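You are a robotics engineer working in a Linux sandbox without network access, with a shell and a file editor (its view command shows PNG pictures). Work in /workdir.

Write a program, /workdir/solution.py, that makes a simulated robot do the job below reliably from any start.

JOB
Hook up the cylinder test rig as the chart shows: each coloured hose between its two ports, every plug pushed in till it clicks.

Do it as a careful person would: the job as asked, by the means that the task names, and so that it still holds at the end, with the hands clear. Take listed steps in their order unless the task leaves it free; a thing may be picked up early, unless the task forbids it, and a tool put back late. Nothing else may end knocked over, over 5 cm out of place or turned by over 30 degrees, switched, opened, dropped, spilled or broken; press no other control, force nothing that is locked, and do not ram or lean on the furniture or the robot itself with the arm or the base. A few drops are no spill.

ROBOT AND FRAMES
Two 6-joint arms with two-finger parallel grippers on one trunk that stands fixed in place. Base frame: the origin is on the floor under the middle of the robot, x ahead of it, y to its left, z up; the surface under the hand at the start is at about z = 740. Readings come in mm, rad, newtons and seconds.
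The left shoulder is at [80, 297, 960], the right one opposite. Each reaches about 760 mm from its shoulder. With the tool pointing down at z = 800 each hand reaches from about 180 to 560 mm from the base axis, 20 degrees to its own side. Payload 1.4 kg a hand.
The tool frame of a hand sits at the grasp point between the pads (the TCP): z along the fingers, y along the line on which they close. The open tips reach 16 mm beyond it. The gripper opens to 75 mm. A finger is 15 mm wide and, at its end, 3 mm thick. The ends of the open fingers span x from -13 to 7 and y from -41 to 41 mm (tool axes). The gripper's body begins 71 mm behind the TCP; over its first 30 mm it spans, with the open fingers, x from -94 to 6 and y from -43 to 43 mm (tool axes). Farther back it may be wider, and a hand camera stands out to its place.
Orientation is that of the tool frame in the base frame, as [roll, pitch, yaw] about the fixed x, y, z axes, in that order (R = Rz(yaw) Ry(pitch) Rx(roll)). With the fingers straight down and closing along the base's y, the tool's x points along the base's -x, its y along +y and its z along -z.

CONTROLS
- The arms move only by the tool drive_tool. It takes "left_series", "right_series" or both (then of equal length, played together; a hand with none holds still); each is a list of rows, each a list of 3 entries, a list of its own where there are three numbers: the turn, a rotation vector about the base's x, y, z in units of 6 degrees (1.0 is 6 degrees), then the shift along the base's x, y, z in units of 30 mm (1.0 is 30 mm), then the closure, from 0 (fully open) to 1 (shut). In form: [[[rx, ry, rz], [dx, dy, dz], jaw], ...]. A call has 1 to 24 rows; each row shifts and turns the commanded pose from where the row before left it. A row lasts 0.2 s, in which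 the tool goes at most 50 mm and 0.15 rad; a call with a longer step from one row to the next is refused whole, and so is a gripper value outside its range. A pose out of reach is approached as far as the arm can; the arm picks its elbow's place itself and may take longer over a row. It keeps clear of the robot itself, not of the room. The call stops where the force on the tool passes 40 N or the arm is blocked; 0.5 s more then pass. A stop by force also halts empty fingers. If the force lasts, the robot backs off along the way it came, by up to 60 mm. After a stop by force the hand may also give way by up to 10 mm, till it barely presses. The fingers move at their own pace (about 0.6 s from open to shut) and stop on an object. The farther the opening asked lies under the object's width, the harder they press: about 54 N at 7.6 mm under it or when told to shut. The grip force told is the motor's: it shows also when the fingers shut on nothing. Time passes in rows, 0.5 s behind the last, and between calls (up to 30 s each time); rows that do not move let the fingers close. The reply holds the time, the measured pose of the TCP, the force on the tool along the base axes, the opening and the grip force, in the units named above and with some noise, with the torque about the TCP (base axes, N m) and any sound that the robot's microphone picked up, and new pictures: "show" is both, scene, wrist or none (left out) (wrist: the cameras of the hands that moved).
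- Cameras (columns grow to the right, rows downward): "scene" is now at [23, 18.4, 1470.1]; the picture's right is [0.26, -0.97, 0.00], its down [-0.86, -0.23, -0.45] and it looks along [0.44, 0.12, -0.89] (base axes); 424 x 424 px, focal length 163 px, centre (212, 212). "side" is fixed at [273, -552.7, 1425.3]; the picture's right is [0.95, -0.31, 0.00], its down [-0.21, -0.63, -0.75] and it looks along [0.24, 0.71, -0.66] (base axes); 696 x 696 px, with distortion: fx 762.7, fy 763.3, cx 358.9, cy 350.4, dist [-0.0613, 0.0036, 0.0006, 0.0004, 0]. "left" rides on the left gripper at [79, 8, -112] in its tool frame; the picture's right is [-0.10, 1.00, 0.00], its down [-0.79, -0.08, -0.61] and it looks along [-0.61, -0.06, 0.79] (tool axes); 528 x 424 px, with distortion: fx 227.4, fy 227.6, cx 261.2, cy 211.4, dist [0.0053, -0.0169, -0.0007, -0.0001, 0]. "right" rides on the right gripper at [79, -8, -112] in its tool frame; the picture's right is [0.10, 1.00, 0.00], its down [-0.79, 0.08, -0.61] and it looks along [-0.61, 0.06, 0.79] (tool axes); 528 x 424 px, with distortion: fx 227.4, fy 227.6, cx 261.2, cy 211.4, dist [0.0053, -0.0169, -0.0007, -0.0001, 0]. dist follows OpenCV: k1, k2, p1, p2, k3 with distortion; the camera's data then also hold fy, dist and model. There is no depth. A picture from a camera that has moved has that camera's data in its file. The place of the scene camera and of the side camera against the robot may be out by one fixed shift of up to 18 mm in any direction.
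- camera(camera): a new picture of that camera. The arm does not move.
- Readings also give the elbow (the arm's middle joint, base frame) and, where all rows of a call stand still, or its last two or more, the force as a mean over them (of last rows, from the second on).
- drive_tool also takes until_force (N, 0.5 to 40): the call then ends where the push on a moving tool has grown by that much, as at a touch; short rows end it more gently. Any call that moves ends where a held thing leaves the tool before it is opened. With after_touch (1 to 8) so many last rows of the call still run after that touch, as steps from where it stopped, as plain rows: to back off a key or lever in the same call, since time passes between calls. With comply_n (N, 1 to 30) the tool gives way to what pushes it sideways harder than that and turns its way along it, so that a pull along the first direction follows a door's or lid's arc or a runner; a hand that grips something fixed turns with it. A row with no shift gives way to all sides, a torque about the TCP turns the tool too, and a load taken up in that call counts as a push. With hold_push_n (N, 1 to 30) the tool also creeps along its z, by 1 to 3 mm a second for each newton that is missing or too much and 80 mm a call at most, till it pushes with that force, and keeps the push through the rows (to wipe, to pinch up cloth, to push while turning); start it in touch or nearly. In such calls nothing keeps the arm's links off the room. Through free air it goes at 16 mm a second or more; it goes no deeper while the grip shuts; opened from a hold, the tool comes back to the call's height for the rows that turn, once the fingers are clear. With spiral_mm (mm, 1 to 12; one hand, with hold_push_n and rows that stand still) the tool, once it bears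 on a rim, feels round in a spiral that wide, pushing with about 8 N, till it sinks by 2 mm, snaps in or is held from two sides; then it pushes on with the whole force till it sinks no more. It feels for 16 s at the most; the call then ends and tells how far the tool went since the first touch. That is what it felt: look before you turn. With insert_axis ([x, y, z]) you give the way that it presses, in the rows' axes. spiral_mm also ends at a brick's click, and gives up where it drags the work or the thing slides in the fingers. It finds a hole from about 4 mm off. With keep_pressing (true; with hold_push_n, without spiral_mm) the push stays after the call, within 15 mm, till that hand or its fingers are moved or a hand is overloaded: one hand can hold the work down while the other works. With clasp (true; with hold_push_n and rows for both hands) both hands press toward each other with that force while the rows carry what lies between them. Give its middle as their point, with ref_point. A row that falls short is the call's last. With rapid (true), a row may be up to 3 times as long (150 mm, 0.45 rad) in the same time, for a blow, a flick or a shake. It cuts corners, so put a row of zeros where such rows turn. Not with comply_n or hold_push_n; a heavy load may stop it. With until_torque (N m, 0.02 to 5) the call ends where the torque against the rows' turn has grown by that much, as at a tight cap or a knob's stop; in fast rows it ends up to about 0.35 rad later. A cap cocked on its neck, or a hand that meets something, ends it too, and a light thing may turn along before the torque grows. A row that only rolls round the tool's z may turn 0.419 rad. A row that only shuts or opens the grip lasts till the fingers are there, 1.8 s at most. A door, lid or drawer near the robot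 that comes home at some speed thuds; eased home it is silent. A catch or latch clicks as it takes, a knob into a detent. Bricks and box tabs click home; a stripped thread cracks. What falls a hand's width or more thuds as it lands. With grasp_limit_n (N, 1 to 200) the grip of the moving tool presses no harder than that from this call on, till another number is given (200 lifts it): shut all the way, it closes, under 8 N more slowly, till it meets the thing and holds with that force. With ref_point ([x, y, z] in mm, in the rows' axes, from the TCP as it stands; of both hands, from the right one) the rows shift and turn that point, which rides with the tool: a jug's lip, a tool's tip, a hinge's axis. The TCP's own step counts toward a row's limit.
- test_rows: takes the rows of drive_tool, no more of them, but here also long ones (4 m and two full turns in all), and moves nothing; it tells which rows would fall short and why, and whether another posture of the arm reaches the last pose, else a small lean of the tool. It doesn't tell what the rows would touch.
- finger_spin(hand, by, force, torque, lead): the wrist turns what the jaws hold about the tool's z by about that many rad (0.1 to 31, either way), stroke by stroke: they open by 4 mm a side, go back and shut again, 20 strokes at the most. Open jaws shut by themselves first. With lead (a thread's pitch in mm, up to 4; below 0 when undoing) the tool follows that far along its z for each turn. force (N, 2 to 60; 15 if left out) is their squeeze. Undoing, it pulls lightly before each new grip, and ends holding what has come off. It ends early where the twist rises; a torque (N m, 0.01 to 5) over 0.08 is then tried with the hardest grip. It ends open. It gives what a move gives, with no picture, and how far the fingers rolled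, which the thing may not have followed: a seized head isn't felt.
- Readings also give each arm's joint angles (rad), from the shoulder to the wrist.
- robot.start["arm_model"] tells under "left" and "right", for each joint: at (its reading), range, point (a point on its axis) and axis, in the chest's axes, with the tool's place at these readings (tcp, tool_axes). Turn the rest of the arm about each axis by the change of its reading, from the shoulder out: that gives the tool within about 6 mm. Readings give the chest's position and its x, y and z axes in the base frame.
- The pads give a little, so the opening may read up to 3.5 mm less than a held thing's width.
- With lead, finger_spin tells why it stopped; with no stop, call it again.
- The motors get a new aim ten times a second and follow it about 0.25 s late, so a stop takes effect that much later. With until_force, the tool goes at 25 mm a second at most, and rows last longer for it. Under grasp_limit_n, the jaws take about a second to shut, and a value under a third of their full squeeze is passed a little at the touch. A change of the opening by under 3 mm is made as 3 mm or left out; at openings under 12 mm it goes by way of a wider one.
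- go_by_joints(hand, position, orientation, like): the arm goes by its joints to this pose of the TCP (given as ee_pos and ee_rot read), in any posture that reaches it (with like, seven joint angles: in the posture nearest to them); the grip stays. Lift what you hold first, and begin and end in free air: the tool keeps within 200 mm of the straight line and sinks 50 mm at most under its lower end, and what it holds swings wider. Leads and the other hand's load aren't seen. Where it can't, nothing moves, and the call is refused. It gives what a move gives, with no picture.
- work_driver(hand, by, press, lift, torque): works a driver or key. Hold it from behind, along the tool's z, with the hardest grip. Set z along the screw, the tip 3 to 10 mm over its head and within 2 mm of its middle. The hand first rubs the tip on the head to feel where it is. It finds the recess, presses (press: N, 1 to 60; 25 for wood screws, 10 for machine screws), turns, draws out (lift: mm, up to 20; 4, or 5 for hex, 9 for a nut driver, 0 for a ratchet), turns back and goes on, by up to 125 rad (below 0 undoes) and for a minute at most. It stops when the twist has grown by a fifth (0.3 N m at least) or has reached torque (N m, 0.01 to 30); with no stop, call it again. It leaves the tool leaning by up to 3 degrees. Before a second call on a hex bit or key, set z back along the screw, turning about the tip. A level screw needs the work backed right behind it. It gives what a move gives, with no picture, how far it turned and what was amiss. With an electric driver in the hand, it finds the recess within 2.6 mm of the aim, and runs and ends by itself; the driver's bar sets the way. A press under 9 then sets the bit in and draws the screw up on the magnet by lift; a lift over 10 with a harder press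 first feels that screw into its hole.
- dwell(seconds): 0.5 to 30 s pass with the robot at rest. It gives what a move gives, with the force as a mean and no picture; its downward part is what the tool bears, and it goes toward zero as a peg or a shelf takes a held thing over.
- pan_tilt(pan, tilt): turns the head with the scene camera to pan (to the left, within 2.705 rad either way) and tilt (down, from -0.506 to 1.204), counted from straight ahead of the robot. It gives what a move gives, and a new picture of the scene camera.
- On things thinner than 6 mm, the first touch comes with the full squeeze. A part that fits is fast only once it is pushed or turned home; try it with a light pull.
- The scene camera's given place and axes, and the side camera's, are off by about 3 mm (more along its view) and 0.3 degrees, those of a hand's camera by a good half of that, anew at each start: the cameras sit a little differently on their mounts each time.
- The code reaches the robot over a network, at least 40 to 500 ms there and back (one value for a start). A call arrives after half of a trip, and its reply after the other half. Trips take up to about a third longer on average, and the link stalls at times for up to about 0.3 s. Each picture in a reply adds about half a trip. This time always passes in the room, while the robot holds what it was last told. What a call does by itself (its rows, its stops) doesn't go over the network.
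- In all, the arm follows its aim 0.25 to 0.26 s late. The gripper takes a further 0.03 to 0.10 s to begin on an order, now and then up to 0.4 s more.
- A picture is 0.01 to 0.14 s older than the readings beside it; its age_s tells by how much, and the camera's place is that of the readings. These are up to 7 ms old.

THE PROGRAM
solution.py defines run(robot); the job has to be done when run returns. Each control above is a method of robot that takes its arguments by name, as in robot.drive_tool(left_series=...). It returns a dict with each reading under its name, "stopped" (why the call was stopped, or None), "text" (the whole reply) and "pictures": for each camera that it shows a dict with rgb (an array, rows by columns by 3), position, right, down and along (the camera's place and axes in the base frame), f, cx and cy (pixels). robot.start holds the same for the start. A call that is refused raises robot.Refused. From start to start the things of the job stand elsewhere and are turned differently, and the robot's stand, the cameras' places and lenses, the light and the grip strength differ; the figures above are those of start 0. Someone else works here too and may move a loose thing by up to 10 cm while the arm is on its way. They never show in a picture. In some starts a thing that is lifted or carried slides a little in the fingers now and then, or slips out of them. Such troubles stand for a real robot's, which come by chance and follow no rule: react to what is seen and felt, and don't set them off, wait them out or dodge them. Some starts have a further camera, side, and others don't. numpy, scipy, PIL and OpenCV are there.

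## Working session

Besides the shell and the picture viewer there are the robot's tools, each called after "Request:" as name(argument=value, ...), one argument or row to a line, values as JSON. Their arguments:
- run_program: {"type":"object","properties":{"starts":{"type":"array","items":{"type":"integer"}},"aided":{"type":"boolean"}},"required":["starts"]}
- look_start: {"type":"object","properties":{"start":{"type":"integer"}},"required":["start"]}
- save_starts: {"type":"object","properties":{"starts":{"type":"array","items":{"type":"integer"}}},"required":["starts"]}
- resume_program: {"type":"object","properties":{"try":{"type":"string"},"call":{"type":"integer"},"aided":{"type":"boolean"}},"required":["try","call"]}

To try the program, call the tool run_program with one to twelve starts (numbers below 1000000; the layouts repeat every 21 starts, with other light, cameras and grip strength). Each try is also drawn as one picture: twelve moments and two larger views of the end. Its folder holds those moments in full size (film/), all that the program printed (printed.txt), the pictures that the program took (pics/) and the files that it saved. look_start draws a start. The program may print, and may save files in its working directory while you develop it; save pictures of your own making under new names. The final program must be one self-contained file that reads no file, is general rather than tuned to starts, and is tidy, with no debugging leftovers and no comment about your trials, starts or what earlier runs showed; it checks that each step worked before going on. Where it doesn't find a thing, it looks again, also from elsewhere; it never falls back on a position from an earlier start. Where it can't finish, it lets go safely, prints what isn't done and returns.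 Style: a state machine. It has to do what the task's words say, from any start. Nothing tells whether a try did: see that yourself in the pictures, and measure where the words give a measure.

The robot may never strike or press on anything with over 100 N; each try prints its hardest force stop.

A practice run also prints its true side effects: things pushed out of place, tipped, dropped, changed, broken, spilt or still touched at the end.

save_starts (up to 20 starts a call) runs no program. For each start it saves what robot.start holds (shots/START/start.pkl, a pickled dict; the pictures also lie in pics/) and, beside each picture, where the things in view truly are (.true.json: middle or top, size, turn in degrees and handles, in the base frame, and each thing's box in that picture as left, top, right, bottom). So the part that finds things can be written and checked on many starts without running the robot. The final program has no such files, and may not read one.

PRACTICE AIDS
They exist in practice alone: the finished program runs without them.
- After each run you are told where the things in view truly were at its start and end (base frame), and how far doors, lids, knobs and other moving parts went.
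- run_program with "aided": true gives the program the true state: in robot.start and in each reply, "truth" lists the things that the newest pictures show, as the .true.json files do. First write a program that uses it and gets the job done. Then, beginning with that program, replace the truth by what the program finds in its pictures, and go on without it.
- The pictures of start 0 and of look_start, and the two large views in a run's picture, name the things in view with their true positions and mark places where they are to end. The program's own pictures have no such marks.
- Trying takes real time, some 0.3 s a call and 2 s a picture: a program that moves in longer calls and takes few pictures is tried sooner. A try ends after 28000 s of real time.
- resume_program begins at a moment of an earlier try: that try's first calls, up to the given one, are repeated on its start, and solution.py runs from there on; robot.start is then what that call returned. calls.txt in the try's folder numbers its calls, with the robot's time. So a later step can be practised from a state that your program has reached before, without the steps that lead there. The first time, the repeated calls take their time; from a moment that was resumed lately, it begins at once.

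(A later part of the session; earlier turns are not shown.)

Request:
run_program(
  starts=[756508,436240,183611,768548,981363,738100,418083,697552,267328,984584,601944,230073],
)

```text
start 756508: the program ran to its end; ended at 1143 s after 611 calls; force stops 0; side effects: none; picture: runs/048_start756508/film.png
truly, at the start (base frame, mm): red air hose middle [234.0, 77.0, 744.0]; red hose plug middle [270.0, 229.0, 747.0], turned -13.0 degrees; red hose plug middle [199.0, -75.0, 747.0], turned -12.0 degrees; yellow air hose middle [415.0, 100.0, 744.0]; yellow hose plug middle [417.0, 256.0, 747.0], turned -1.0 degrees; yellow hose plug middle [413.0, -56.0, 747.0], turned 178.0 degrees; green air hose middle [266.0, -59.0, 744.0]; green hose plug middle [256.0, 97.0, 747.0], turned -179.0 degrees; green hose plug middle [275.0, -214.0, 747.0], turned 4.0 degrees; blue air hose middle [347.0, 65.0, 744.0]; blue hose plug middle [377.0, 284.0, 747.0], turned -8.0 degrees; blue hose plug middle [317.0, -154.0, 747.0], turned -8.0 degrees; steel tyre middle [353.0, -320.0, 752.0], turned -90.0 degrees; teal mailer right inner wall middle [283.0, 456.0, 741.0], turned to 0.0 degrees (shut 90.0, open 0.0); teal mailer right wall top middle [283.0, 485.0, 741.0], turned to 0.0 degrees (shut 90.0, open 0.0); hose chart middle [691.0, 88.0, 873.0], turned -85.0 degrees
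truly, at the end (base frame, mm): red air hose middle [337.0, 276.0, 773.0]; red hose plug middle [419.0, 310.0, 782.0], turned 87.0 degrees; red hose plug middle [419.0, 230.0, 782.0], turned 89.0 degrees; yellow air hose middle [335.0, 140.0, 774.0]; yellow hose plug middle [419.0, 175.0, 782.0], turned 100.0 degrees; yellow hose plug middle [419.0, 95.0, 782.0], turned 87.0 degrees; green air hose middle [335.0, -36.0, 774.0]; green hose plug middle [419.0, -1.0, 782.0], turned 92.0 degrees; green hose plug middle [419.0, -81.0, 782.0], turned -86.0 degrees; blue air hose middle [316.0, -63.0, 763.0]; blue hose plug middle [419.0, 47.0, 782.0], turned 99.0 degrees; blue hose plug middle [419.0, -181.0, 782.0], turned -68.0 degrees; teal mailer right outer wall middle [283.0, 515.0, 741.0], turned to -0.0 degrees (shut 90.0, open 0.0); teal mailer right wall top middle [283.0, 485.0, 741.0], turned to 0.0 degrees (shut 90.0, open 0.0); teal mailer right inner wall middle [283.0, 456.0, 741.0], turned to 0.0 degrees (shut 90.0, open 0.0); teal mailer right back ear middle [365.0, 520.0, 741.0], turned to 0.0 degrees (shut 90.0, open 0.0)
truly, parts that move: teal mailer right inner wall turns from 90 (shut) to 0 (open) degrees: 0 at the start, 0 to 0 on the way, 0 at the end; teal mailer right wall top turns from 90 (shut) to 0 (open) degrees: 0 at the start, 0 to 0 on the way, 0 at the end; teal mailer right outer wall turns from 90 (shut) to 0 (open) degrees: -0 at the start, -0 to -0 on the way, -0 at the end; teal mailer right back ear turns from 90 (shut) to 0 (open) degrees: 0 at the start, 0 to 0 on the way, 0 at the end; teal mailer right front ear turns from 90 (shut) to 0 (open) degrees: -0 at the start, -0 to -0 on the way, -0 at the end
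Step "plug" failed: the yellow hose is not where it was
Step "plug" failed: the yellow hose is not where it was

start 436240: the program ran to its end; ended at 800 s after 459 calls; force stops 0; side effects: none; picture: runs/048_start436240/film.png
truly, at the start (base frame, mm): red air hose middle [472.0, 46.0, 744.0]; red hose plug middle [473.0, 202.0, 747.0], turned 0.0 degrees; red hose plug middle [472.0, -110.0, 747.0], turned 1.0 degrees; yellow air hose middle [383.0, -64.0, 744.0]; yellow hose plug middle [427.0, 85.0, 747.0], turned -17.0 degrees; yellow hose plug middle [339.0, -214.0, 747.0], turned 163.0 degrees; green air hose middle [257.0, 12.0, 744.0]; green hose plug middle [283.0, 166.0, 747.0], turned 168.0 degrees; green hose plug middle [231.0, -142.0, 747.0], turned -9.0 degrees; blue air hose middle [338.0, -61.0, 744.0]; blue hose plug middle [375.0, 157.0, 747.0], turned -10.0 degrees; blue hose plug middle [300.0, -279.0, 747.0], turned -10.0 degrees; steel tyre middle [403.0, -370.0, 752.0], turned -90.0 degrees; teal mailer right inner wall middle [333.0, 406.0, 741.0], turned to 0.0 degrees (shut 90.0, open 0.0); teal mailer right wall top middle [333.0, 435.0, 741.0], turned to 0.0 degrees (shut 90.0, open 0.0); flanged inner race middle [348.0, -450.0, 758.0], turned -90.0 degrees
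truly, at the end (base frame, mm): red air hose middle [385.0, 220.0, 778.0]; red hose plug middle [469.0, 260.0, 782.0], turned -90.0 degrees; red hose plug middle [468.0, 180.0, 782.0], turned -91.0 degrees; yellow air hose middle [384.0, 81.0, 779.0]; yellow hose plug middle [469.0, 125.0, 782.0], turned 89.0 degrees; yellow hose plug middle [469.0, 45.0, 782.0], turned 91.0 degrees; green air hose middle [385.0, -94.0, 781.0]; green hose plug middle [469.0, -51.0, 782.0], turned 87.0 degrees; green hose plug middle [469.0, -131.0, 782.0], turned 91.0 degrees; blue air hose middle [366.0, -113.0, 762.0]; blue hose plug middle [469.0, -3.0, 782.0], turned 97.0 degrees; blue hose plug middle [469.0, -231.0, 782.0], turned 24.0 degrees; flanged inner race middle [348.0, -450.0, 758.0], turned -90.0 degrees; teal mailer right front ear middle [251.0, 470.0, 741.0], turned to -0.0 degrees (shut 90.0, open 0.0); teal mailer right outer wall middle [333.0, 465.0, 741.0], turned to -0.0 degrees (shut 90.0, open 0.0); teal mailer middle [333.0, 585.0, 741.0], turned -90.0 degrees
truly, parts that move: teal mailer right inner wall turns from 90 (shut) to 0 (open) degrees: 0 at the start, 0 to 0 on the way, 0 at the end; teal mailer right wall top turns from 90 (shut) to 0 (open) degrees: 0 at the start, 0 to 0 on the way, 0 at the end; teal mailer right outer wall turns from 90 (shut) to 0 (open) degrees: -0 at the start, -0 to -0 on the way, -0 at the end; teal mailer right front ear turns from 90 (shut) to 0 (open) degrees: -0 at the start, -0 to -0 on the way, -0 at the end; teal mailer front wall turns from 90 (shut) to 0 (open) degrees: 0 at the start, 0 to 0 on the way, 0 at the end; teal mailer right back ear turns from 90 (shut) to 0 (open) degrees: 0 at the start, 0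 to 0 on the way, 0 at the end

start 183611: the program ran to its end; ended at 1065 s after 579 calls; force stops 0; side effects: none; picture: runs/048_start183611/film.png
truly, at the start (base frame, mm): red air hose middle [232.0, 107.0, 744.0]; red hose plug middle [271.0, 259.0, 747.0], turned -15.0 degrees; red hose plug middle [194.0, -44.0, 747.0], turned -19.0 degrees; yellow air hose middle [389.0, 159.0, 746.0]; yellow hose plug middle [411.0, 314.0, 747.0], turned 172.0 degrees; yellow hose plug middle [358.0, 7.0, 748.0], turned 3.0 degrees; green air hose middle [188.0, 33.0, 744.0]; green hose plug middle [207.0, 187.0, 747.0], turned -8.0 degrees; green hose plug middle [168.0, -122.0, 747.0], turned -9.0 degrees; blue air hose middle [358.0, 118.0, 744.0]; blue hose plug middle [305.0, 332.0, 747.0], turned 13.0 degrees; blue hose plug middle [412.0, -97.0, 747.0], turned -163.0 degrees; steel tyre middle [353.0, -320.0, 752.0], turned -90.0 degrees; teal mailer right inner wall middle [283.0, 456.0, 741.0], turned to 0.0 degrees (shut 90.0, open 0.0); teal mailer right wall top middle [283.0, 485.0, 741.0], turned to 0.0 degrees (shut 90.0, open 0.0); hose chart middle [669.0, -37.0, 873.0], turned -88.0 degrees
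truly, at the end (base frame, mm): red air hose middle [336.0, 278.0, 774.0]; red hose plug middle [419.0, 310.0, 782.0], turned -108.0 degrees; red hose plug middle [419.0, 230.0, 782.0], turned 88.0 degrees; yellow air hose middle [334.0, 130.0, 779.0]; yellow hose plug middle [419.0, 175.0, 782.0], turned 89.0 degrees; yellow hose plug middle [419.0, 95.0, 782.0], turned 92.0 degrees; green air hose middle [334.0, -40.0, 778.0]; green hose plug middle [419.0, -1.0, 782.0], turned 90.0 degrees; green hose plug middle [419.0, -81.0, 782.0], turned 91.0 degrees; blue air hose middle [316.0, -62.0, 762.0]; blue hose plug middle [419.0, 47.0, 782.0], turned 98.0 degrees; blue hose plug middle [419.0, -181.0, 782.0], turned 86.0 degrees; teal mailer right outer wall middle [283.0, 515.0, 741.0], turned to -0.0 degrees (shut 90.0, open 0.0); teal mailer right wall top middle [283.0, 485.0, 741.0], turned to 0.0 degrees (shut 90.0, open 0.0); teal mailer right back ear middle [365.0, 521.0, 741.0], turned to 0.0 degrees (shut 90.0, open 0.0); teal mailer right inner wall middle [283.0, 456.0, 741.0], turned to 0.0 degrees (shut 90.0, open 0.0)
truly, parts that move: teal mailer right inner wall turns from 90 (shut) to 0 (open) degrees: 0 at the start, 0 to 0 on the way, 0 at the end; teal mailer right wall top turns from 90 (shut) to 0 (open) degrees: 0 at the start, 0 to 0 on the way, 0 at the end; teal mailer right outer wall turns from 90 (shut) to 0 (open) degrees: -0 at the start, -0 to -0 on the way, -0 at the end; teal mailer right back ear turns from 90 (shut) to 0 (open) degrees: 0 at the start, 0 to 0 on the way, 0 at the end

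start 768548: the program ran to its end; ended at 934 s after 530 calls; force stops 0; side effects: none; picture: runs/048_start768548/film.png
truly, at the start (base frame, mm): red air hose middle [289.0, 59.0, 744.0]; red hose plug middle [224.0, 201.0, 747.0], turned -156.0 degrees; red hose plug middle [356.0, -82.0, 749.0], turned -14.0 degrees; yellow air hose middle [380.0, -29.0, 746.0]; yellow hose plug middle [423.0, 121.0, 748.0], turned 2.0 degrees; yellow hose plug middle [339.0, -180.0, 747.0], turned 164.0 degrees; green air hose middle [301.0, 41.0, 746.0]; green hose plug middle [351.0, 189.0, 748.0], turned -23.0 degrees; green hose plug middle [254.0, -108.0, 748.0], turned 161.0 degrees; blue air hose middle [400.0, 89.0, 744.0]; blue hose plug middle [340.0, 302.0, 747.0], turned 14.0 degrees; blue hose plug middle [460.0, -123.0, 747.0], turned -162.0 degrees; teal mailer right inner wall middle [333.0, 406.0, 741.0], turned to 0.0 degrees (shut 90.0, open 0.0); teal mailer right wall top middle [333.0, 435.0, 741.0], turned to 0.0 degrees (shut 90.0, open 0.0); steel tyre middle [403.0, -370.0, 752.0], turned -90.0 degrees; teal mailer right outer wall middle [333.0, 465.0, 741.0], turned to -0.0 degrees (shut 90.0, open 0.0)
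truly, at the end (base frame, mm): red air hose middle [385.0, 225.0, 774.0]; red hose plug middle [469.0, 260.0, 782.0], turned 100.0 degrees; red hose plug middle [469.0, 180.0, 782.0], turned 87.0 degrees; yellow air hose middle [385.0, 90.0, 776.0]; yellow hose plug middle [469.0, 125.0, 782.0], turned -90.0 degrees; yellow hose plug middle [469.0, 45.0, 782.0], turned -33.0 degrees; green air hose middle [384.0, -86.0, 774.0]; green hose plug middle [469.0, -51.0, 781.0], turned 91.0 degrees; green hose plug middle [469.0, -131.0, 782.0], turned 90.0 degrees; blue air hose middle [366.0, -112.0, 763.0]; blue hose plug middle [469.0, -3.0, 782.0], turned 97.0 degrees; blue hose plug middle [469.0, -231.0, 782.0], turned 85.0 degrees; teal mailer right outer wall middle [333.0, 465.0, 741.0], turned to -0.0 degrees (shut 90.0, open 0.0); teal mailer right front ear middle [251.0, 470.0, 741.0], turned to -0.0 degrees (shut 90.0, open 0.0); teal mailer middle [333.0, 585.0, 741.0], turned -90.0 degrees; flanged inner race middle [348.0, -450.0, 758.0], turned -90.0 degrees
truly, parts that move: teal mailer right inner wall turns from 90 (shut) to 0 (open) degrees: 0 at the start, 0 to 0 on the way, 0 at the end; teal mailer right wall top turns from 90 (shut) to 0 (open) degrees: 0 at the start, 0 to 0 on the way, 0 at the end; teal mailer right outer wall turns from 90 (shut) to 0 (open) degrees: -0 at the start, -0 to -0 on the way, -0 at the end; teal mailer right front ear turns from 90 (shut) to 0 (open) degrees: -0 at the start, -0 to -0 on the way, -0 at the end; teal mailer front wall turns from 90 (shut) to 0 (open) degrees: 0 at the start, 0 to 0 on the way, 0 at the end; teal mailer right back ear turns from 90 (shut) to 0 (open) degrees: 0 at the start,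 0 to 0 on the way, 0 at the end
Step "plug" failed: the left arm was held up

start 981363: the program ran to its end; ended at 799 s after 447 calls; force stops 0; side effects: none; picture: runs/048_start981363/film.png
truly, at the start (base frame, mm): red air hose middle [274.0, 52.0, 747.0]; red hose plug middle [325.0, 199.0, 748.0], turned 162.0 degrees; red hose plug middle [203.0, -86.0, 747.0], turned -30.0 degrees; yellow air hose middle [435.0, 51.0, 744.0]; yellow hose plug middle [441.0, 207.0, 747.0], turned -2.0 degrees; yellow hose plug middle [430.0, -105.0, 747.0], turned 177.0 degrees; green air hose middle [282.0, -60.0, 744.0]; green hose plug middle [249.0, 92.0, 747.0], turned -170.0 degrees; green hose plug middle [321.0, -211.0, 747.0], turned 14.0 degrees; blue air hose middle [375.0, 109.0, 744.0]; blue hose plug middle [400.0, 328.0, 747.0], turned -7.0 degrees; blue hose plug middle [350.0, -111.0, 747.0], turned -7.0 degrees; teal mailer right inner wall middle [333.0, 406.0, 741.0], turned to 0.0 degrees (shut 90.0, open 0.0); teal mailer right wall top middle [333.0, 435.0, 741.0], turned to 0.0 degrees (shut 90.0, open 0.0); steel tyre middle [403.0, -370.0, 752.0], turned -90.0 degrees; teal mailer right outer wall middle [333.0, 465.0, 741.0], turned to -0.0 degrees (shut 90.0, open 0.0)
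truly, at the end (base frame, mm): red air hose middle [385.0, 225.0, 775.0]; red hose plug middle [469.0, 260.0, 782.0], turned -176.0 degrees; red hose plug middle [469.0, 180.0, 782.0], turned 88.0 degrees; yellow air hose middle [386.0, 83.0, 777.0]; yellow hose plug middle [469.0, 125.0, 782.0], turned -90.0 degrees; yellow hose plug middle [469.0, 45.0, 782.0], turned -90.0 degrees; green air hose middle [385.0, -86.0, 772.0]; green hose plug middle [469.0, -51.0, 781.0], turned 98.0 degrees; green hose plug middle [469.0, -131.0, 782.0], turned -26.0 degrees; blue air hose middle [366.0, -112.0, 762.0]; blue hose plug middle [469.0, -3.0, 782.0], turned 97.0 degrees; blue hose plug middle [469.0, -231.0, 782.0], turned 83.0 degrees; teal mailer right outer wall middle [333.0, 465.0, 741.0], turned to -0.0 degrees (shut 90.0, open 0.0); teal mailer middle [333.0, 585.0, 741.0], turned -90.0 degrees; flanged inner race middle [348.0, -450.0, 758.0], turned -90.0 degrees; teal mailer right front ear middle [251.0, 470.0, 741.0], turned to -0.0 degrees (shut 90.0, open 0.0)
truly, parts that move: teal mailer right inner wall turns from 90 (shut) to 0 (open) degrees: 0 at the start, 0 to 0 on the way, 0 at the end; teal mailer right wall top turns from 90 (shut) to 0 (open) degrees: 0 at the start, 0 to 0 on the way, 0 at the end; teal mailer right outer wall turns from 90 (shut) to 0 (open) degrees: -0 at the start, -0 to -0 on the way, -0 at the end; teal mailer right front ear turns from 90 (shut) to 0 (open) degrees: -0 at the start, -0 to -0 on the way, -0 at the end; teal mailer front wall turns from 90 (shut) to 0 (open) degrees: 0 at the start, 0 to 0 on the way, 0 at the end; teal mailer right back ear turns from 90 (shut) to 0 (open) degrees: 0 at the start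, 0 to 0 on the way, 0 at the end

start 738100: the program ran to its end; ended at 914 s after 510 calls; force stops 0; side effects: none; picture: runs/048_start738100/film.png
truly, at the start (base frame, mm): red air hose middle [314.0, 106.0, 744.0]; red hose plug middle [279.0, 258.0, 747.0], turned 13.0 degrees; red hose plug middle [349.0, -46.0, 747.0], turned 15.0 degrees; yellow air hose middle [454.0, 21.0, 744.0]; yellow hose plug middle [471.0, 176.0, 747.0], turned -6.0 degrees; yellow hose plug middle [438.0, -134.0, 747.0], turned 173.0 degrees; green air hose middle [242.0, 98.0, 744.0]; green hose plug middle [234.0, 254.0, 747.0], turned -179.0 degrees; green hose plug middle [250.0, -58.0, 747.0], turned 3.0 degrees; blue air hose middle [349.0, 81.0, 744.0]; blue hose plug middle [324.0, 301.0, 747.0], turned 6.0 degrees; blue hose plug middle [373.0, -138.0, 747.0], turned 6.0 degrees; teal mailer right inner wall middle [333.0, 456.0, 741.0], turned to 0.0 degrees (shut 90.0, open 0.0); steel tyre middle [403.0, -320.0, 752.0], turned -90.0 degrees; teal mailer right wall top middle [333.0, 485.0, 741.0], turned to 0.0 degrees (shut 90.0, open 0.0); teal mailer right outer wall middle [333.0, 515.0, 741.0], turned to -0.0 degrees (shut 90.0, open 0.0)
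truly, at the end (base frame, mm): red air hose middle [385.0, 271.0, 777.0]; red hose plug middle [469.0, 310.0, 782.0], turned -91.0 degrees; red hose plug middle [469.0, 230.0, 782.0], turned -90.0 degrees; yellow air hose middle [384.0, 130.0, 778.0]; yellow hose plug middle [469.0, 175.0, 782.0], turned 89.0 degrees; yellow hose plug middle [469.0, 95.0, 782.0], turned 92.0 degrees; green air hose middle [385.0, -36.0, 773.0]; green hose plug middle [469.0, -1.0, 781.0], turned 100.0 degrees; green hose plug middle [469.0, -81.0, 782.0], turned -83.0 degrees; blue air hose middle [366.0, -62.0, 762.0]; blue hose plug middle [469.0, 47.0, 782.0], turned 94.0 degrees; blue hose plug middle [469.0, -181.0, 782.0], turned 81.0 degrees; teal mailer right outer wall middle [333.0, 515.0, 741.0], turned to -0.0 degrees (shut 90.0, open 0.0); teal mailer right wall top middle [333.0, 485.0, 741.0], turned to 0.0 degrees (shut 90.0, open 0.0); teal mailer right front ear middle [251.0, 520.0, 741.0], turned to -0.0 degrees (shut 90.0, open 0.0); teal mailer right inner wall middle [333.0, 456.0, 741.0], turned to 0.0 degrees (shut 90.0, open 0.0)
truly, parts that move: teal mailer right inner wall turns from 90 (shut) to 0 (open) degrees: 0 at the start, 0 to 0 on the way, 0 at the end; teal mailer right wall top turns from 90 (shut) to 0 (open) degrees: 0 at the start, 0 to 0 on the way, 0 at the end; teal mailer right outer wall turns from 90 (shut) to 0 (open) degrees: -0 at the start, -0 to -0 on the way, -0 at the end; teal mailer right front ear turns from 90 (shut) to 0 (open) degrees: -0 at the start, -0 to -0 on the way, -0 at the end; teal mailer right back ear turns from 90 (shut) to 0 (open) degrees: 0 at the start, 0 to 0 on the way, 0 at the end

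start 418083: the program ran to its end; ended at 838 s after 493 calls; force stops 0; side effects: none; picture: runs/048_start418083/film.png
truly, at the start (base frame, mm): red air hose middle [368.0, -18.0, 744.0]; red hose plug middle [364.0, 138.0, 747.0], turned 2.0 degrees; red hose plug middle [372.0, -174.0, 747.0], turned 3.0 degrees; yellow air hose middle [498.0, -74.0, 744.0]; yellow hose plug middle [494.0, 82.0, 747.0], turned 1.0 degrees; yellow hose plug middle [503.0, -230.0, 747.0], turned -179.0 degrees; green air hose middle [312.0, -89.0, 744.0]; green hose plug middle [288.0, 65.0, 747.0], turned -173.0 degrees; green hose plug middle [336.0, -243.0, 747.0], turned 9.0 degrees; blue air hose middle [427.0, -176.0, 744.0]; blue hose plug middle [418.0, 45.0, 747.0], turned 2.0 degrees; blue hose plug middle [437.0, -397.0, 747.0], turned 2.0 degrees; teal mailer right inner wall middle [383.0, 306.0, 741.0], turned to 0.0 degrees (shut 90.0, open 0.0); steel tyre middle [453.0, -470.0, 752.0], turned -90.0 degrees; teal mailer right wall top middle [383.0, 335.0, 741.0], turned to 0.0 degrees (shut 90.0, open 0.0); teal mailer right front ear middle [301.0, 370.0, 741.0], turned to -0.0 degrees (shut 90.0, open 0.0)
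truly, at the end (base frame, mm): red air hose middle [435.0, 125.0, 773.0]; red hose plug middle [519.0, 160.0, 782.0], turned 97.0 degrees; red hose plug middle [519.0, 80.0, 782.0], turned 84.0 degrees; yellow air hose middle [435.0, -12.0, 774.0]; yellow hose plug middle [519.0, 25.0, 782.0], turned 91.0 degrees; yellow hose plug middle [519.0, -55.0, 782.0], turned 89.0 degrees; green air hose middle [435.0, -185.0, 773.0]; green hose plug middle [519.0, -151.0, 782.0], turned -124.0 degrees; green hose plug middle [519.0, -231.0, 782.0], turned -85.0 degrees; blue air hose middle [416.0, -212.0, 763.0]; blue hose plug middle [519.0, -103.0, 782.0], turned 99.0 degrees; blue hose plug middle [519.0, -331.0, 782.0], turned -73.0 degrees; teal mailer front wall middle [300.0, 485.0, 741.0], turned to 0.0 degrees (shut 90.0, open 0.0); teal mailer middle [383.0, 485.0, 741.0], turned -90.0 degrees; teal mailer left front ear middle [301.0, 600.0, 741.0], turned to -0.0 degrees (shut 90.0, open 0.0); flanged inner race middle [398.0, -550.0, 758.0], turned -90.0 degrees
truly, parts that move: teal mailer right inner wall turns from 90 (shut) to 0 (open) degrees: 0 at the start, 0 to 0 on the way, 0 at the end; teal mailer right wall top turns from 90 (shut) to 0 (open) degrees: 0 at the start, 0 to 0 on the way, 0 at the end; teal mailer right front ear turns from 90 (shut) to 0 (open) degrees: -0 at the start, -0 to -0 on the way, -0 at the end; teal mailer front wall turns from 90 (shut) to 0 (open) degrees: 0 at the start, 0 to 0 on the way, 0 at the end; teal mailer left outer wall turns from 90 (shut) to 0 (open) degrees: -0 at the start, -0 to -0 on the way, -0 at the end; teal mailer left front ear turns from 90 (shut) to 0 (open) degrees: -0 at the start, -0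 to -0 on the way, -0 at the end; teal mailer right outer wall turns from 90 (shut) to 0 (open) degrees: -0 at the start, -0 to -0 on the way, -0 at the end; teal mailer right back ear turns from 90 (shut) to 0 (open) degrees: 0 at the start, 0 to 0 on the way, 0 at the end

start 697552: the program ran to its end; ended at 843 s after 478 calls; force stops 1, the hardest at 40 N; side effects: none; picture: runs/048_start697552/film.png
truly, at the start (base frame, mm): red air hose middle [415.0, 126.0, 746.0]; red hose plug middle [452.0, 278.0, 747.0], turned 166.0 degrees; red hose plug middle [369.0, -23.0, 748.0], turned -1.0 degrees; yellow air hose middle [481.0, -8.0, 744.0]; yellow hose plug middle [487.0, 148.0, 747.0], turned -2.0 degrees; yellow hose plug middle [475.0, -164.0, 747.0], turned 177.0 degrees; green air hose middle [295.0, -94.0, 744.0]; green hose plug middle [326.0, 59.0, 747.0], turned 166.0 degrees; green hose plug middle [265.0, -247.0, 747.0], turned -11.0 degrees; blue air hose middle [408.0, 2.0, 744.0]; blue hose plug middle [381.0, 221.0, 747.0], turned -172.0 degrees; blue hose plug middle [439.0, -217.0, 747.0], turned 7.0 degrees; teal mailer right inner wall middle [383.0, 356.0, 741.0], turned to 0.0 degrees (shut 90.0, open 0.0); teal mailer right wall top middle [383.0, 385.0, 741.0], turned to 0.0 degrees (shut 90.0, open 0.0); steel tyre middle [453.0, -420.0, 752.0], turned -90.0 degrees; teal mailer right front ear middle [301.0, 420.0, 741.0], turned to -0.0 degrees (shut 90.0, open 0.0)
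truly, at the end (base frame, mm): red air hose middle [435.0, 166.0, 779.0]; red hose plug middle [519.0, 210.0, 782.0], turned -89.0 degrees; red hose plug middle [519.0, 130.0, 782.0], turned -91.0 degrees; yellow air hose middle [434.0, 29.0, 781.0]; yellow hose plug middle [519.0, 75.0, 782.0], turned 86.0 degrees; yellow hose plug middle [519.0, -5.0, 782.0], turned -107.0 degrees; green air hose middle [435.0, -136.0, 774.0]; green hose plug middle [519.0, -101.0, 782.0], turned 95.0 degrees; green hose plug middle [519.0, -181.0, 782.0], turned 86.0 degrees; blue air hose middle [415.0, -162.0, 762.0]; blue hose plug middle [519.0, -53.0, 782.0], turned 96.0 degrees; blue hose plug middle [519.0, -281.0, 782.0], turned 77.0 degrees; teal mailer front wall middle [300.0, 535.0, 741.0], turned to 0.0 degrees (shut 90.0, open 0.0); teal mailer middle [383.0, 535.0, 741.0], turned -90.0 degrees; flanged inner race middle [398.0, -500.0, 758.0], turned -90.0 degrees; teal mailer right front ear middle [301.0, 420.0, 741.0], turned to -0.0 degrees (shut 90.0, open 0.0)
truly, parts that move: teal mailer right inner wall turns from 90 (shut) to 0 (open) degrees: 0 at the start, 0 to 0 on the way, 0 at the end; teal mailer right wall top turns from 90 (shut) to 0 (open) degrees: 0 at the start, 0 to 0 on the way, 0 at the end; teal mailer right front ear turns from 90 (shut) to 0 (open) degrees: -0 at the start, -0 to -0 on the way, -0 at the end; teal mailer front wall turns from 90 (shut) to 0 (open) degrees: 0 at the start, 0 to 0 on the way, 0 at the end; teal mailer right outer wall turns from 90 (shut) to 0 (open) degrees: -0 at the start, -0 to -0 on the way, -0 at the end; teal mailer left front ear turns from 90 (shut) to 0 (open) degrees: -0 at the start, -0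 to -0 on the way, -0 at the end; teal mailer right back ear turns from 90 (shut) to 0 (open) degrees: 0 at the start, 0 to 0 on the way, 0 at the end
Step "plug" failed: the right arm was held up
Step "inspect" failed: the right arm was held up
Not done: the blue plug is not seen to be home in port A.

start 267328: the program ran to its end; ended at 1040 s after 590 calls; force stops 0; side effects: none; picture: runs/048_start267328/film.png
truly, at the start (base frame, mm): red air hose middle [339.0, -59.0, 744.0]; red hose plug middle [329.0, 97.0, 747.0], turned 4.0 degrees; red hose plug middle [351.0, -215.0, 747.0], turned 6.0 degrees; yellow air hose middle [453.0, -74.0, 747.0]; yellow hose plug middle [453.0, 82.0, 748.0], turned 4.0 degrees; yellow hose plug middle [455.0, -230.0, 748.0], turned 177.0 degrees; green air hose middle [308.0, -181.0, 744.0]; green hose plug middle [274.0, -28.0, 747.0], turned -170.0 degrees; green hose plug middle [341.0, -333.0, 747.0], turned 12.0 degrees; blue air hose middle [446.0, -15.0, 744.0]; blue hose plug middle [420.0, 204.0, 747.0], turned -7.0 degrees; blue hose plug middle [475.0, -233.0, 747.0], turned -4.0 degrees; steel tyre middle [403.0, -420.0, 752.0], turned -90.0 degrees; teal mailer right inner wall middle [333.0, 356.0, 741.0], turned to 0.0 degrees (shut 90.0, open 0.0); teal mailer right wall top middle [333.0, 385.0, 741.0], turned to 0.0 degrees (shut 90.0, open 0.0); teal mailer right front ear middle [251.0, 420.0, 741.0], turned to -0.0 degrees (shut 90.0, open 0.0)
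truly, at the end (base frame, mm): red air hose middle [385.0, 176.0, 773.0]; red hose plug middle [469.0, 210.0, 782.0], turned -110.0 degrees; red hose plug middle [469.0, 130.0, 782.0], turned 76.0 degrees; yellow air hose middle [385.0, 39.0, 774.0]; yellow hose plug middle [469.0, 75.0, 782.0], turned 94.0 degrees; yellow hose plug middle [469.0, -5.0, 782.0], turned 88.0 degrees; green air hose middle [385.0, -135.0, 774.0]; green hose plug middle [469.0, -101.0, 782.0], turned 91.0 degrees; green hose plug middle [469.0, -181.0, 782.0], turned 82.0 degrees; blue air hose middle [366.0, -163.0, 764.0]; blue hose plug middle [469.0, -53.0, 782.0], turned -91.0 degrees; blue hose plug middle [469.0, -280.0, 782.0], turned -90.0 degrees; flanged inner race middle [348.0, -500.0, 758.0], turned -90.0 degrees; teal mailer front wall middle [250.0, 535.0, 741.0], turned to 0.0 degrees (shut 90.0, open 0.0); teal mailer middle [333.0, 535.0, 741.0], turned -90.0 degrees; teal mailer right front ear middle [251.0, 420.0, 741.0], turned to -0.0 degrees (shut 90.0, open 0.0)
truly, parts that move: teal mailer right inner wall turns from 90 (shut) to 0 (open) degrees: 0 at the start, 0 to 0 on the way, 0 at the end; teal mailer right wall top turns from 90 (shut) to 0 (open) degrees: 0 at the start, 0 to 0 on the way, 0 at the end; teal mailer right front ear turns from 90 (shut) to 0 (open) degrees: -0 at the start, -0 to -0 on the way, -0 at the end; teal mailer front wall turns from 90 (shut) to 0 (open) degrees: 0 at the start, 0 to 0 on the way, 0 at the end; teal mailer right outer wall turns from 90 (shut) to 0 (open) degrees: -0 at the start, -0 to -0 on the way, -0 at the end; teal mailer right back ear turns from 90 (shut) to 0 (open) degrees: 0 at the start, 0 to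 0 on the way, 0 at the end
Step "plug" failed: the right arm was held up
Step "drag" failed: the left arm was held up
Step "drag" failed: the left arm was held up
Step "plug" failed: the blue plug is not seen in the fingers
Step "plug" failed: the right arm was held up

start 984584: the program ran to its end; ended at 1108 s after 604 calls; force stops 0; side effects: none; picture: runs/048_start984584/film.png
truly, at the start (base frame, mm): red air hose middle [239.0, 44.0, 744.0]; red hose plug middle [203.0, 196.0, 747.0], turned 15.0 degrees; red hose plug middle [265.0, -109.0, 747.0], turned -171.0 degrees; yellow air hose middle [391.0, -49.0, 744.0]; yellow hose plug middle [383.0, 106.0, 747.0], turned 3.0 degrees; yellow hose plug middle [399.0, -205.0, 747.0], turned -178.0 degrees; green air hose middle [237.0, -28.0, 746.0]; green hose plug middle [230.0, 128.0, 748.0], turned 21.0 degrees; green hose plug middle [251.0, -183.0, 748.0], turned -173.0 degrees; blue air hose middle [296.0, -59.0, 744.0]; blue hose plug middle [344.0, 157.0, 747.0], turned -15.0 degrees; blue hose plug middle [248.0, -275.0, 747.0], turned -14.0 degrees; steel tyre middle [353.0, -420.0, 752.0], turned -90.0 degrees; teal mailer right inner wall middle [283.0, 356.0, 741.0], turned to 0.0 degrees (shut 90.0, open 0.0); teal mailer right wall top middle [283.0, 385.0, 741.0], turned to 0.0 degrees (shut 90.0, open 0.0); hose chart middle [683.0, -159.0, 873.0], turned -100.0 degrees
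truly, at the end (base frame, mm): red air hose middle [335.0, 175.0, 774.0]; red hose plug middle [419.0, 210.0, 782.0], turned -99.0 degrees; red hose plug middle [419.0, 130.0, 782.0], turned 88.0 degrees; yellow air hose middle [336.0, 31.0, 777.0]; yellow hose plug middle [419.0, 75.0, 782.0], turned 91.0 degrees; yellow hose plug middle [419.0, -5.0, 782.0], turned -91.0 degrees; green air hose middle [335.0, -135.0, 773.0]; green hose plug middle [419.0, -101.0, 782.0], turned 94.0 degrees; green hose plug middle [419.0, -181.0, 782.0], turned -87.0 degrees; blue air hose middle [316.0, -163.0, 761.0]; blue hose plug middle [419.0, -53.0, 782.0], turned 93.0 degrees; blue hose plug middle [419.0, -281.0, 782.0], turned 80.0 degrees; flanged inner race middle [298.0, -500.0, 758.0], turned -90.0 degrees; teal mailer middle [283.0, 535.0, 741.0], turned -90.0 degrees; teal mailer back wall middle [366.0, 535.0, 741.0], turned to -0.0 degrees (shut 90.0, open 0.0); brass cage middle [398.0, -505.0, 749.0], turned -80.0 degrees
truly, parts that move: teal mailer right inner wall turns from 90 (shut) to 0 (open) degrees: 0 at the start, 0 to 0 on the way, 0 at the end; teal mailer right wall top turns from 90 (shut) to 0 (open) degrees: 0 at the start, 0 to 0 on the way, 0 at the end; teal mailer back wall turns from 90 (shut) to 0 (open) degrees: -0 at the start, -0 to -0 on the way, -0 at the end; teal mailer right outer wall turns from 90 (shut) to 0 (open) degrees: -0 at the start, -0 to -0 on the way, -0 at the end; teal mailer front wall turns from 90 (shut) to 0 (open) degrees: 0 at the start, 0 to 0 on the way, 0 at the end; teal mailer right back ear turns from 90 (shut) to 0 (open) degrees: 0 at the start, 0 to 0 on the way, 0 at the end
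Step "plug" failed: the yellow plug is not seen in the fingers

start 601944: the program ran to its end; ended at 952 s after 519 calls; force stops 0; side effects: none; picture: runs/048_start601944/film.png
truly, at the start (base frame, mm): red air hose middle [399.0, 262.0, 748.0]; red hose plug middle [338.0, 406.0, 747.0], turned -158.0 degrees; red hose plug middle [454.0, 116.0, 748.0], turned 22.0 degrees; yellow air hose middle [423.0, 89.0, 744.0]; yellow hose plug middle [349.0, 226.0, 747.0], turned -146.0 degrees; yellow hose plug middle [475.0, -57.0, 747.0], turned 15.0 degrees; green air hose middle [248.0, 41.0, 744.0]; green hose plug middle [235.0, 197.0, 747.0], turned -178.0 degrees; green hose plug middle [260.0, -114.0, 747.0], turned 5.0 degrees; blue air hose middle [378.0, 49.0, 746.0]; blue hose plug middle [462.0, 247.0, 748.0], turned -33.0 degrees; blue hose plug middle [368.0, -168.0, 748.0], turned -171.0 degrees; steel tyre middle [403.0, -270.0, 752.0], turned -90.0 degrees; teal mailer right inner wall middle [333.0, 506.0, 741.0], turned to 0.0 degrees (shut 90.0, open 0.0); teal mailer right wall top middle [333.0, 535.0, 741.0], turned to 0.0 degrees (shut 90.0, open 0.0); flanged inner race middle [348.0, -350.0, 758.0], turned -90.0 degrees
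truly, at the end (base frame, mm): red air hose middle [385.0, 313.0, 781.0]; red hose plug middle [469.0, 360.0, 782.0], turned 89.0 degrees; red hose plug middle [469.0, 280.0, 782.0], turned -90.0 degrees; yellow air hose middle [385.0, 179.0, 781.0]; yellow hose plug middle [469.0, 225.0, 782.0], turned 89.0 degrees; yellow hose plug middle [469.0, 145.0, 782.0], turned -95.0 degrees; green air hose middle [384.0, 13.0, 774.0]; green hose plug middle [469.0, 49.0, 782.0], turned 91.0 degrees; green hose plug middle [469.0, -31.0, 782.0], turned 90.0 degrees; blue air hose middle [366.0, -12.0, 762.0]; blue hose plug middle [469.0, 97.0, 782.0], turned 100.0 degrees; blue hose plug middle [469.0, -131.0, 782.0], turned 41.0 degrees; teal mailer right wall top middle [333.0, 535.0, 741.0], turned to 0.0 degrees (shut 90.0, open 0.0); teal mailer right inner wall middle [333.0, 506.0, 741.0], turned to 0.0 degrees (shut 90.0, open 0.0); teal mailer right outer wall middle [333.0, 565.0, 741.0], turned to -0.0 degrees (shut 90.0, open 0.0); teal mailer right front ear middle [251.0, 570.0, 741.0], turned to -0.0 degrees (shut 90.0, open 0.0)
truly, parts that move: teal mailer right inner wall turns from 90 (shut) to 0 (open) degrees: 0 at the start, 0 to 0 on the way, 0 at the end; teal mailer right wall top turns from 90 (shut) to 0 (open) degrees: 0 at the start, 0 to 0 on the way, 0 at the end; teal mailer right outer wall turns from 90 (shut) to 0 (open) degrees: -0 at the start, -0 to -0 on the way, -0 at the end; teal mailer right front ear turns from 90 (shut) to 0 (open) degrees: -0 at the start, -0 to -0 on the way, -0 at the end; teal mailer right back ear turns from 90 (shut) to 0 (open) degrees: 0 at the start, 0 to 0 on the way, 0 at the end

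start 230073: the program ran to its end; ended at 1617 s after 705 calls; force stops 1, the hardest at 40 N; side effects: none; picture: runs/048_start230073/film.png
truly, at the start (base frame, mm): red air hose middle [321.0, 144.0, 744.0]; red hose plug middle [264.0, 289.0, 747.0], turned -159.0 degrees; red hose plug middle [381.0, 0.0, 747.0], turned 21.0 degrees; yellow air hose middle [489.0, 104.0, 744.0]; yellow hose plug middle [500.0, 260.0, 747.0], turned -5.0 degrees; yellow hose plug middle [477.0, -52.0, 747.0], turned 175.0 degrees; green air hose middle [317.0, 7.0, 745.0]; green hose plug middle [342.0, 161.0, 748.0], turned 115.0 degrees; green hose plug middle [294.0, -147.0, 747.0], turned -7.0 degrees; blue air hose middle [481.0, 222.0, 744.0]; blue hose plug middle [538.0, 436.0, 747.0], turned -15.0 degrees; blue hose plug middle [424.0, 8.0, 747.0], turned -15.0 degrees; flanged inner race middle [398.0, -350.0, 758.0], turned -90.0 degrees; steel tyre middle [453.0, -270.0, 752.0], turned -90.0 degrees; brass cage middle [498.0, -355.0, 749.0], turned -80.0 degrees; roller block middle [423.0, -600.0, 746.0], turned -90.0 degrees
truly, at the end (base frame, mm): red air hose middle [435.0, 325.0, 773.0]; red hose plug middle [519.0, 360.0, 782.0], turned 112.0 degrees; red hose plug middle [519.0, 280.0, 781.0], turned 81.0 degrees; yellow air hose middle [444.0, 159.0, 770.0]; yellow hose plug middle [519.0, 224.0, 782.0], turned -90.0 degrees; yellow hose plug middle [519.0, 144.0, 782.0], turned -84.0 degrees; green air hose middle [435.0, 14.0, 773.0]; green hose plug middle [519.0, 49.0, 782.0], turned 96.0 degrees; green hose plug middle [519.0, -31.0, 782.0], turned -83.0 degrees; blue air hose middle [428.0, 4.0, 766.0]; blue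 hose plug middle [519.0, 98.0, 782.0], turned -92.0 degrees; blue hose plug middle [519.0, -130.0, 782.0], turned -92.0 degrees; teal mailer right front ear middle [301.0, 570.0, 741.0], turned to -0.0 degrees (shut 90.0, open 0.0); teal mailer right inner wall middle [383.0, 506.0, 741.0], turned to 0.0 degrees (shut 90.0, open 0.0); teal mailer right wall top middle [383.0, 535.0, 741.0], turned to 0.0 degrees (shut 90.0, open 0.0); teal mailer right outer wall middle [383.0, 565.0, 741.0], turned to -0.0 degrees (shut 90.0, open 0.0)
truly, parts that move: teal mailer right inner wall turns from 90 (shut) to 0 (open) degrees: 0 at the start, 0 to 0 on the way, 0 at the end; teal mailer right wall top turns from 90 (shut) to 0 (open) degrees: 0 at the start, 0 to 0 on the way, 0 at the end; teal mailer right outer wall turns from 90 (shut) to 0 (open) degrees: -0 at the start, -0 to -0 on the way, -0 at the end; teal mailer right back ear turns from 90 (shut) to 0 (open) degrees: 0 at the start, 0 to 0 on the way, 0 at the end; teal mailer right front ear turns from 90 (shut) to 0 (open) degrees: -0 at the start, -0 to -0 on the way, -0 at the end; teal mailer right lid wing turns from 90 (shut) to 0 (open) degrees: 0 at the start, 0 to 0 on the way, 0 at the end
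Step "drag" failed: missed the yellow hose
Step "drag" failed: missed the yellow hose
Step "drag" failed: something lies in the way of taking the yellow plug
Step "drag" failed: missed the yellow hose
Step "drag" failed: the left arm was held up
```

```bash
cd /workdir/runs; ls 048_start230073 048_start230073/film; head -5 048_start697552/calls.txt | cut -c1-300; for d in 048_*; do grep -n -i -E "stop|block|reach" $d/calls.txt | cut -c1-330 | sed "s/^/$d: /"; done | head -40
```

```text
048_start230073:
calls.txt
film
film.png
pics
printed.txt
solution.py

048_start230073/film:
00_0s.png
01_48s.png
02_89s.png
03_149s.png
04_252s.png
05_395s.png
06_560s.png
07_768s.png
08_952s.png
09_1175s.png
10_1378s.png
11_1617s.png
1 2.6 s drive_tool
2 4.7 s drive_tool
3 5.7 s drive_tool
4 8.6 s drive_tool
5 9.6 s drive_tool
```

View /workdir/runs/048_start230073/film.png

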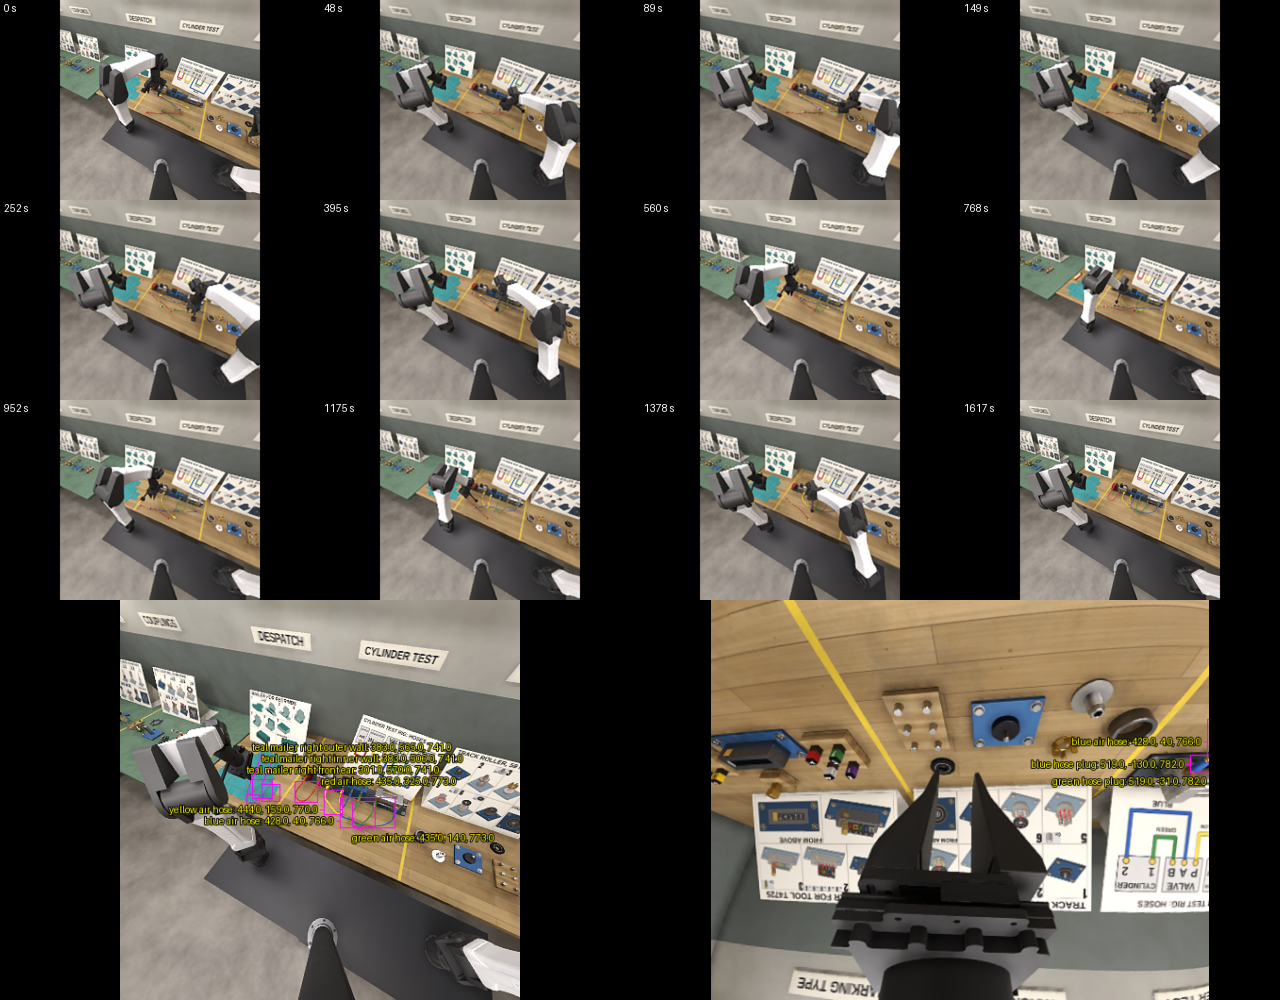

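```bash
cd /workdir/runs; ls 048_start230073/pics/*.png | tail -12; python3 - <<'E'
import cv2,glob,numpy as np
f=sorted(glob.glob('048_start230073/pics/*.png'),key=lambda s:int(s.split('/')[-1].split('_')[0]))
ims=[cv2.imread(x)[::-1,::-1] for x in (f[-10],f[-9],f[-6],f[-4])]
cv2.imwrite('/workdir/w/v.png',np.vstack([np.hstack(ims[:2]),np.hstack(ims[2:])]))
E
```

```text
048_start230073/pics/715_left.png
048_start230073/pics/728_left.png
048_start230073/pics/747_left.png
048_start230073/pics/749_left.png
048_start230073/pics/751_left.png
048_start230073/pics/753_left.png
048_start230073/pics/756_right.png
048_start230073/pics/758_right.png
048_start230073/pics/760_right.png
048_start230073/pics/762_right.png
048_start230073/pics/764_right.png
048_start230073/pics/766_left.png
```

View /workdir/w/v.png

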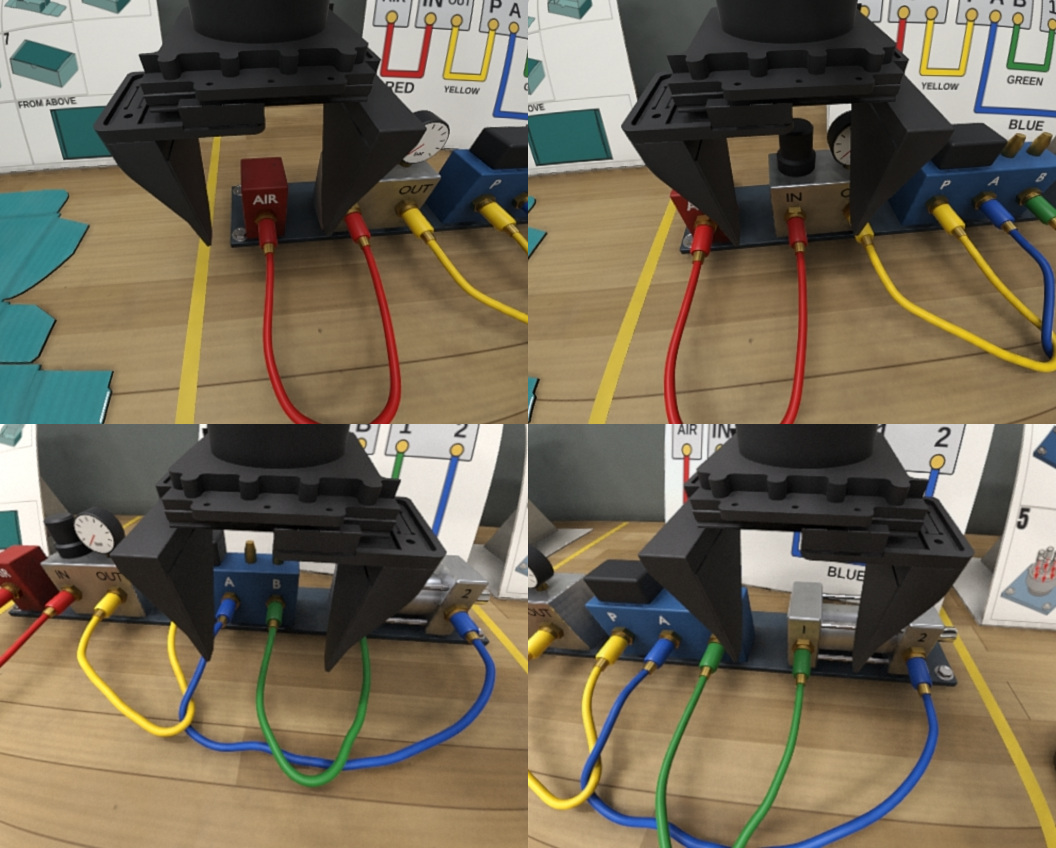

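```bash
cd /workdir/runs; for d in 044_* 047_*; do grep -n -B3 "  SHORT" $d/out.txt | grep -v "^--" | cut -c1-260 | sed "s/^/${d#*start} /" ; done | grep -v "press\|view" | head -50
```

```text
126004 389-left move [-241.1  -36.    21.  -120.2   33.   -21. ] err [ 0.2 -0.4  0.8  0.5 -1.  -0. ] F [0.7 1.8 4.5] w 27.6
126004 390-   grip 13.3 dz 1.0 F [-0.6  2.   3. ]
126004 391-   in hand [ 12.    0.  -13.4]
126004 392:  SHORT stopped in row 10 (left hand): the held thing left the tool; the commanded pose is now the measured one []
126008 765:  SHORT stopped in row 4 (left hand): the arm was blocked; the commanded pose is now the measured one []
126008 868:  SHORT stopped in row 4 (left hand): the arm was blocked; the commanded pose is now the measured one []
126008 883:  SHORT stopped in row 4 (left hand): the arm was blocked; the commanded pose is now the measured one []
42007 198-right move [-269.3    8.5   17.7  131.1   39.     7. ] err [-0.6  0.2  1.2 -0.6 -0.5  1.1] F [ 0.  -1.2  7.4] w 28.4
42007 199-   grip 13.5 dz 1.4 F [-0.4 -1.9  4.7]
42007 200-   in hand [12.2  0.  -9.2]
42007 201:  SHORT stopped in row 23 (right hand): the held thing left the tool; the commanded pose is now the measured one []
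84004 1935:  SHORT stopped in row 4 (left hand): the arm was blocked; the commanded pose is now the measured one []
84008 544:  SHORT stopped in row 4 (left hand): the arm was blocked; the commanded pose is now the measured one []
84008 562:  SHORT stopped in row 4 (left hand): the arm was blocked; the commanded pose is now the measured one []
84020 848:  SHORT stopped in row 4 (left hand): the arm was blocked; the commanded pose is now the measured one []
231001 360:  SHORT stopped in row 4 (left hand): the arm was blocked; the commanded pose is now the measured one []
231005 60-right move [-97.1  52.7  14.4  95.1  30.    0. ] err [ 0.7 -0.3 -0.3 -0.6 -0.3  0.1] F [-3.8 -2.5  4.1] w 28.1
231005 61-right move [-97.1  52.7  12.8  95.1  30.    0. ] err [ 0.2  0.2  1.4 -0.5 -0.3  0.1] F [-1.6 -2.6  5.6] w 28.1
231005 62-   grip 13.6 dz -0.9 F [-4.1 -2.8  5. ]
231005 63:  SHORT stopped in row 6 (right hand): the held thing left the tool; the commanded pose is now the measured one []
231006 177:  SHORT stopped in row 4 (right hand): the force on the tool passed its limit at 55 N (the readings are from after the stop); the commanded pose is now the measured one []
231014 358-left move [-123.7  217.2   14.3   59.6   33.     0. ] err [-0.4 -0.3  0.5  0.1 -0.4  0.7] F [-4.3 -0.9 10.6] w 27.8
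231014 359-   grip 13.4 dz 0.3 F [-3.6 -0.6  7.8]
231014 360-   in hand [12.3  0.  -7.2]
231014 361:  SHORT stopped in row 10 (left hand): the held thing left the tool; the commanded pose is now the measured one []
```

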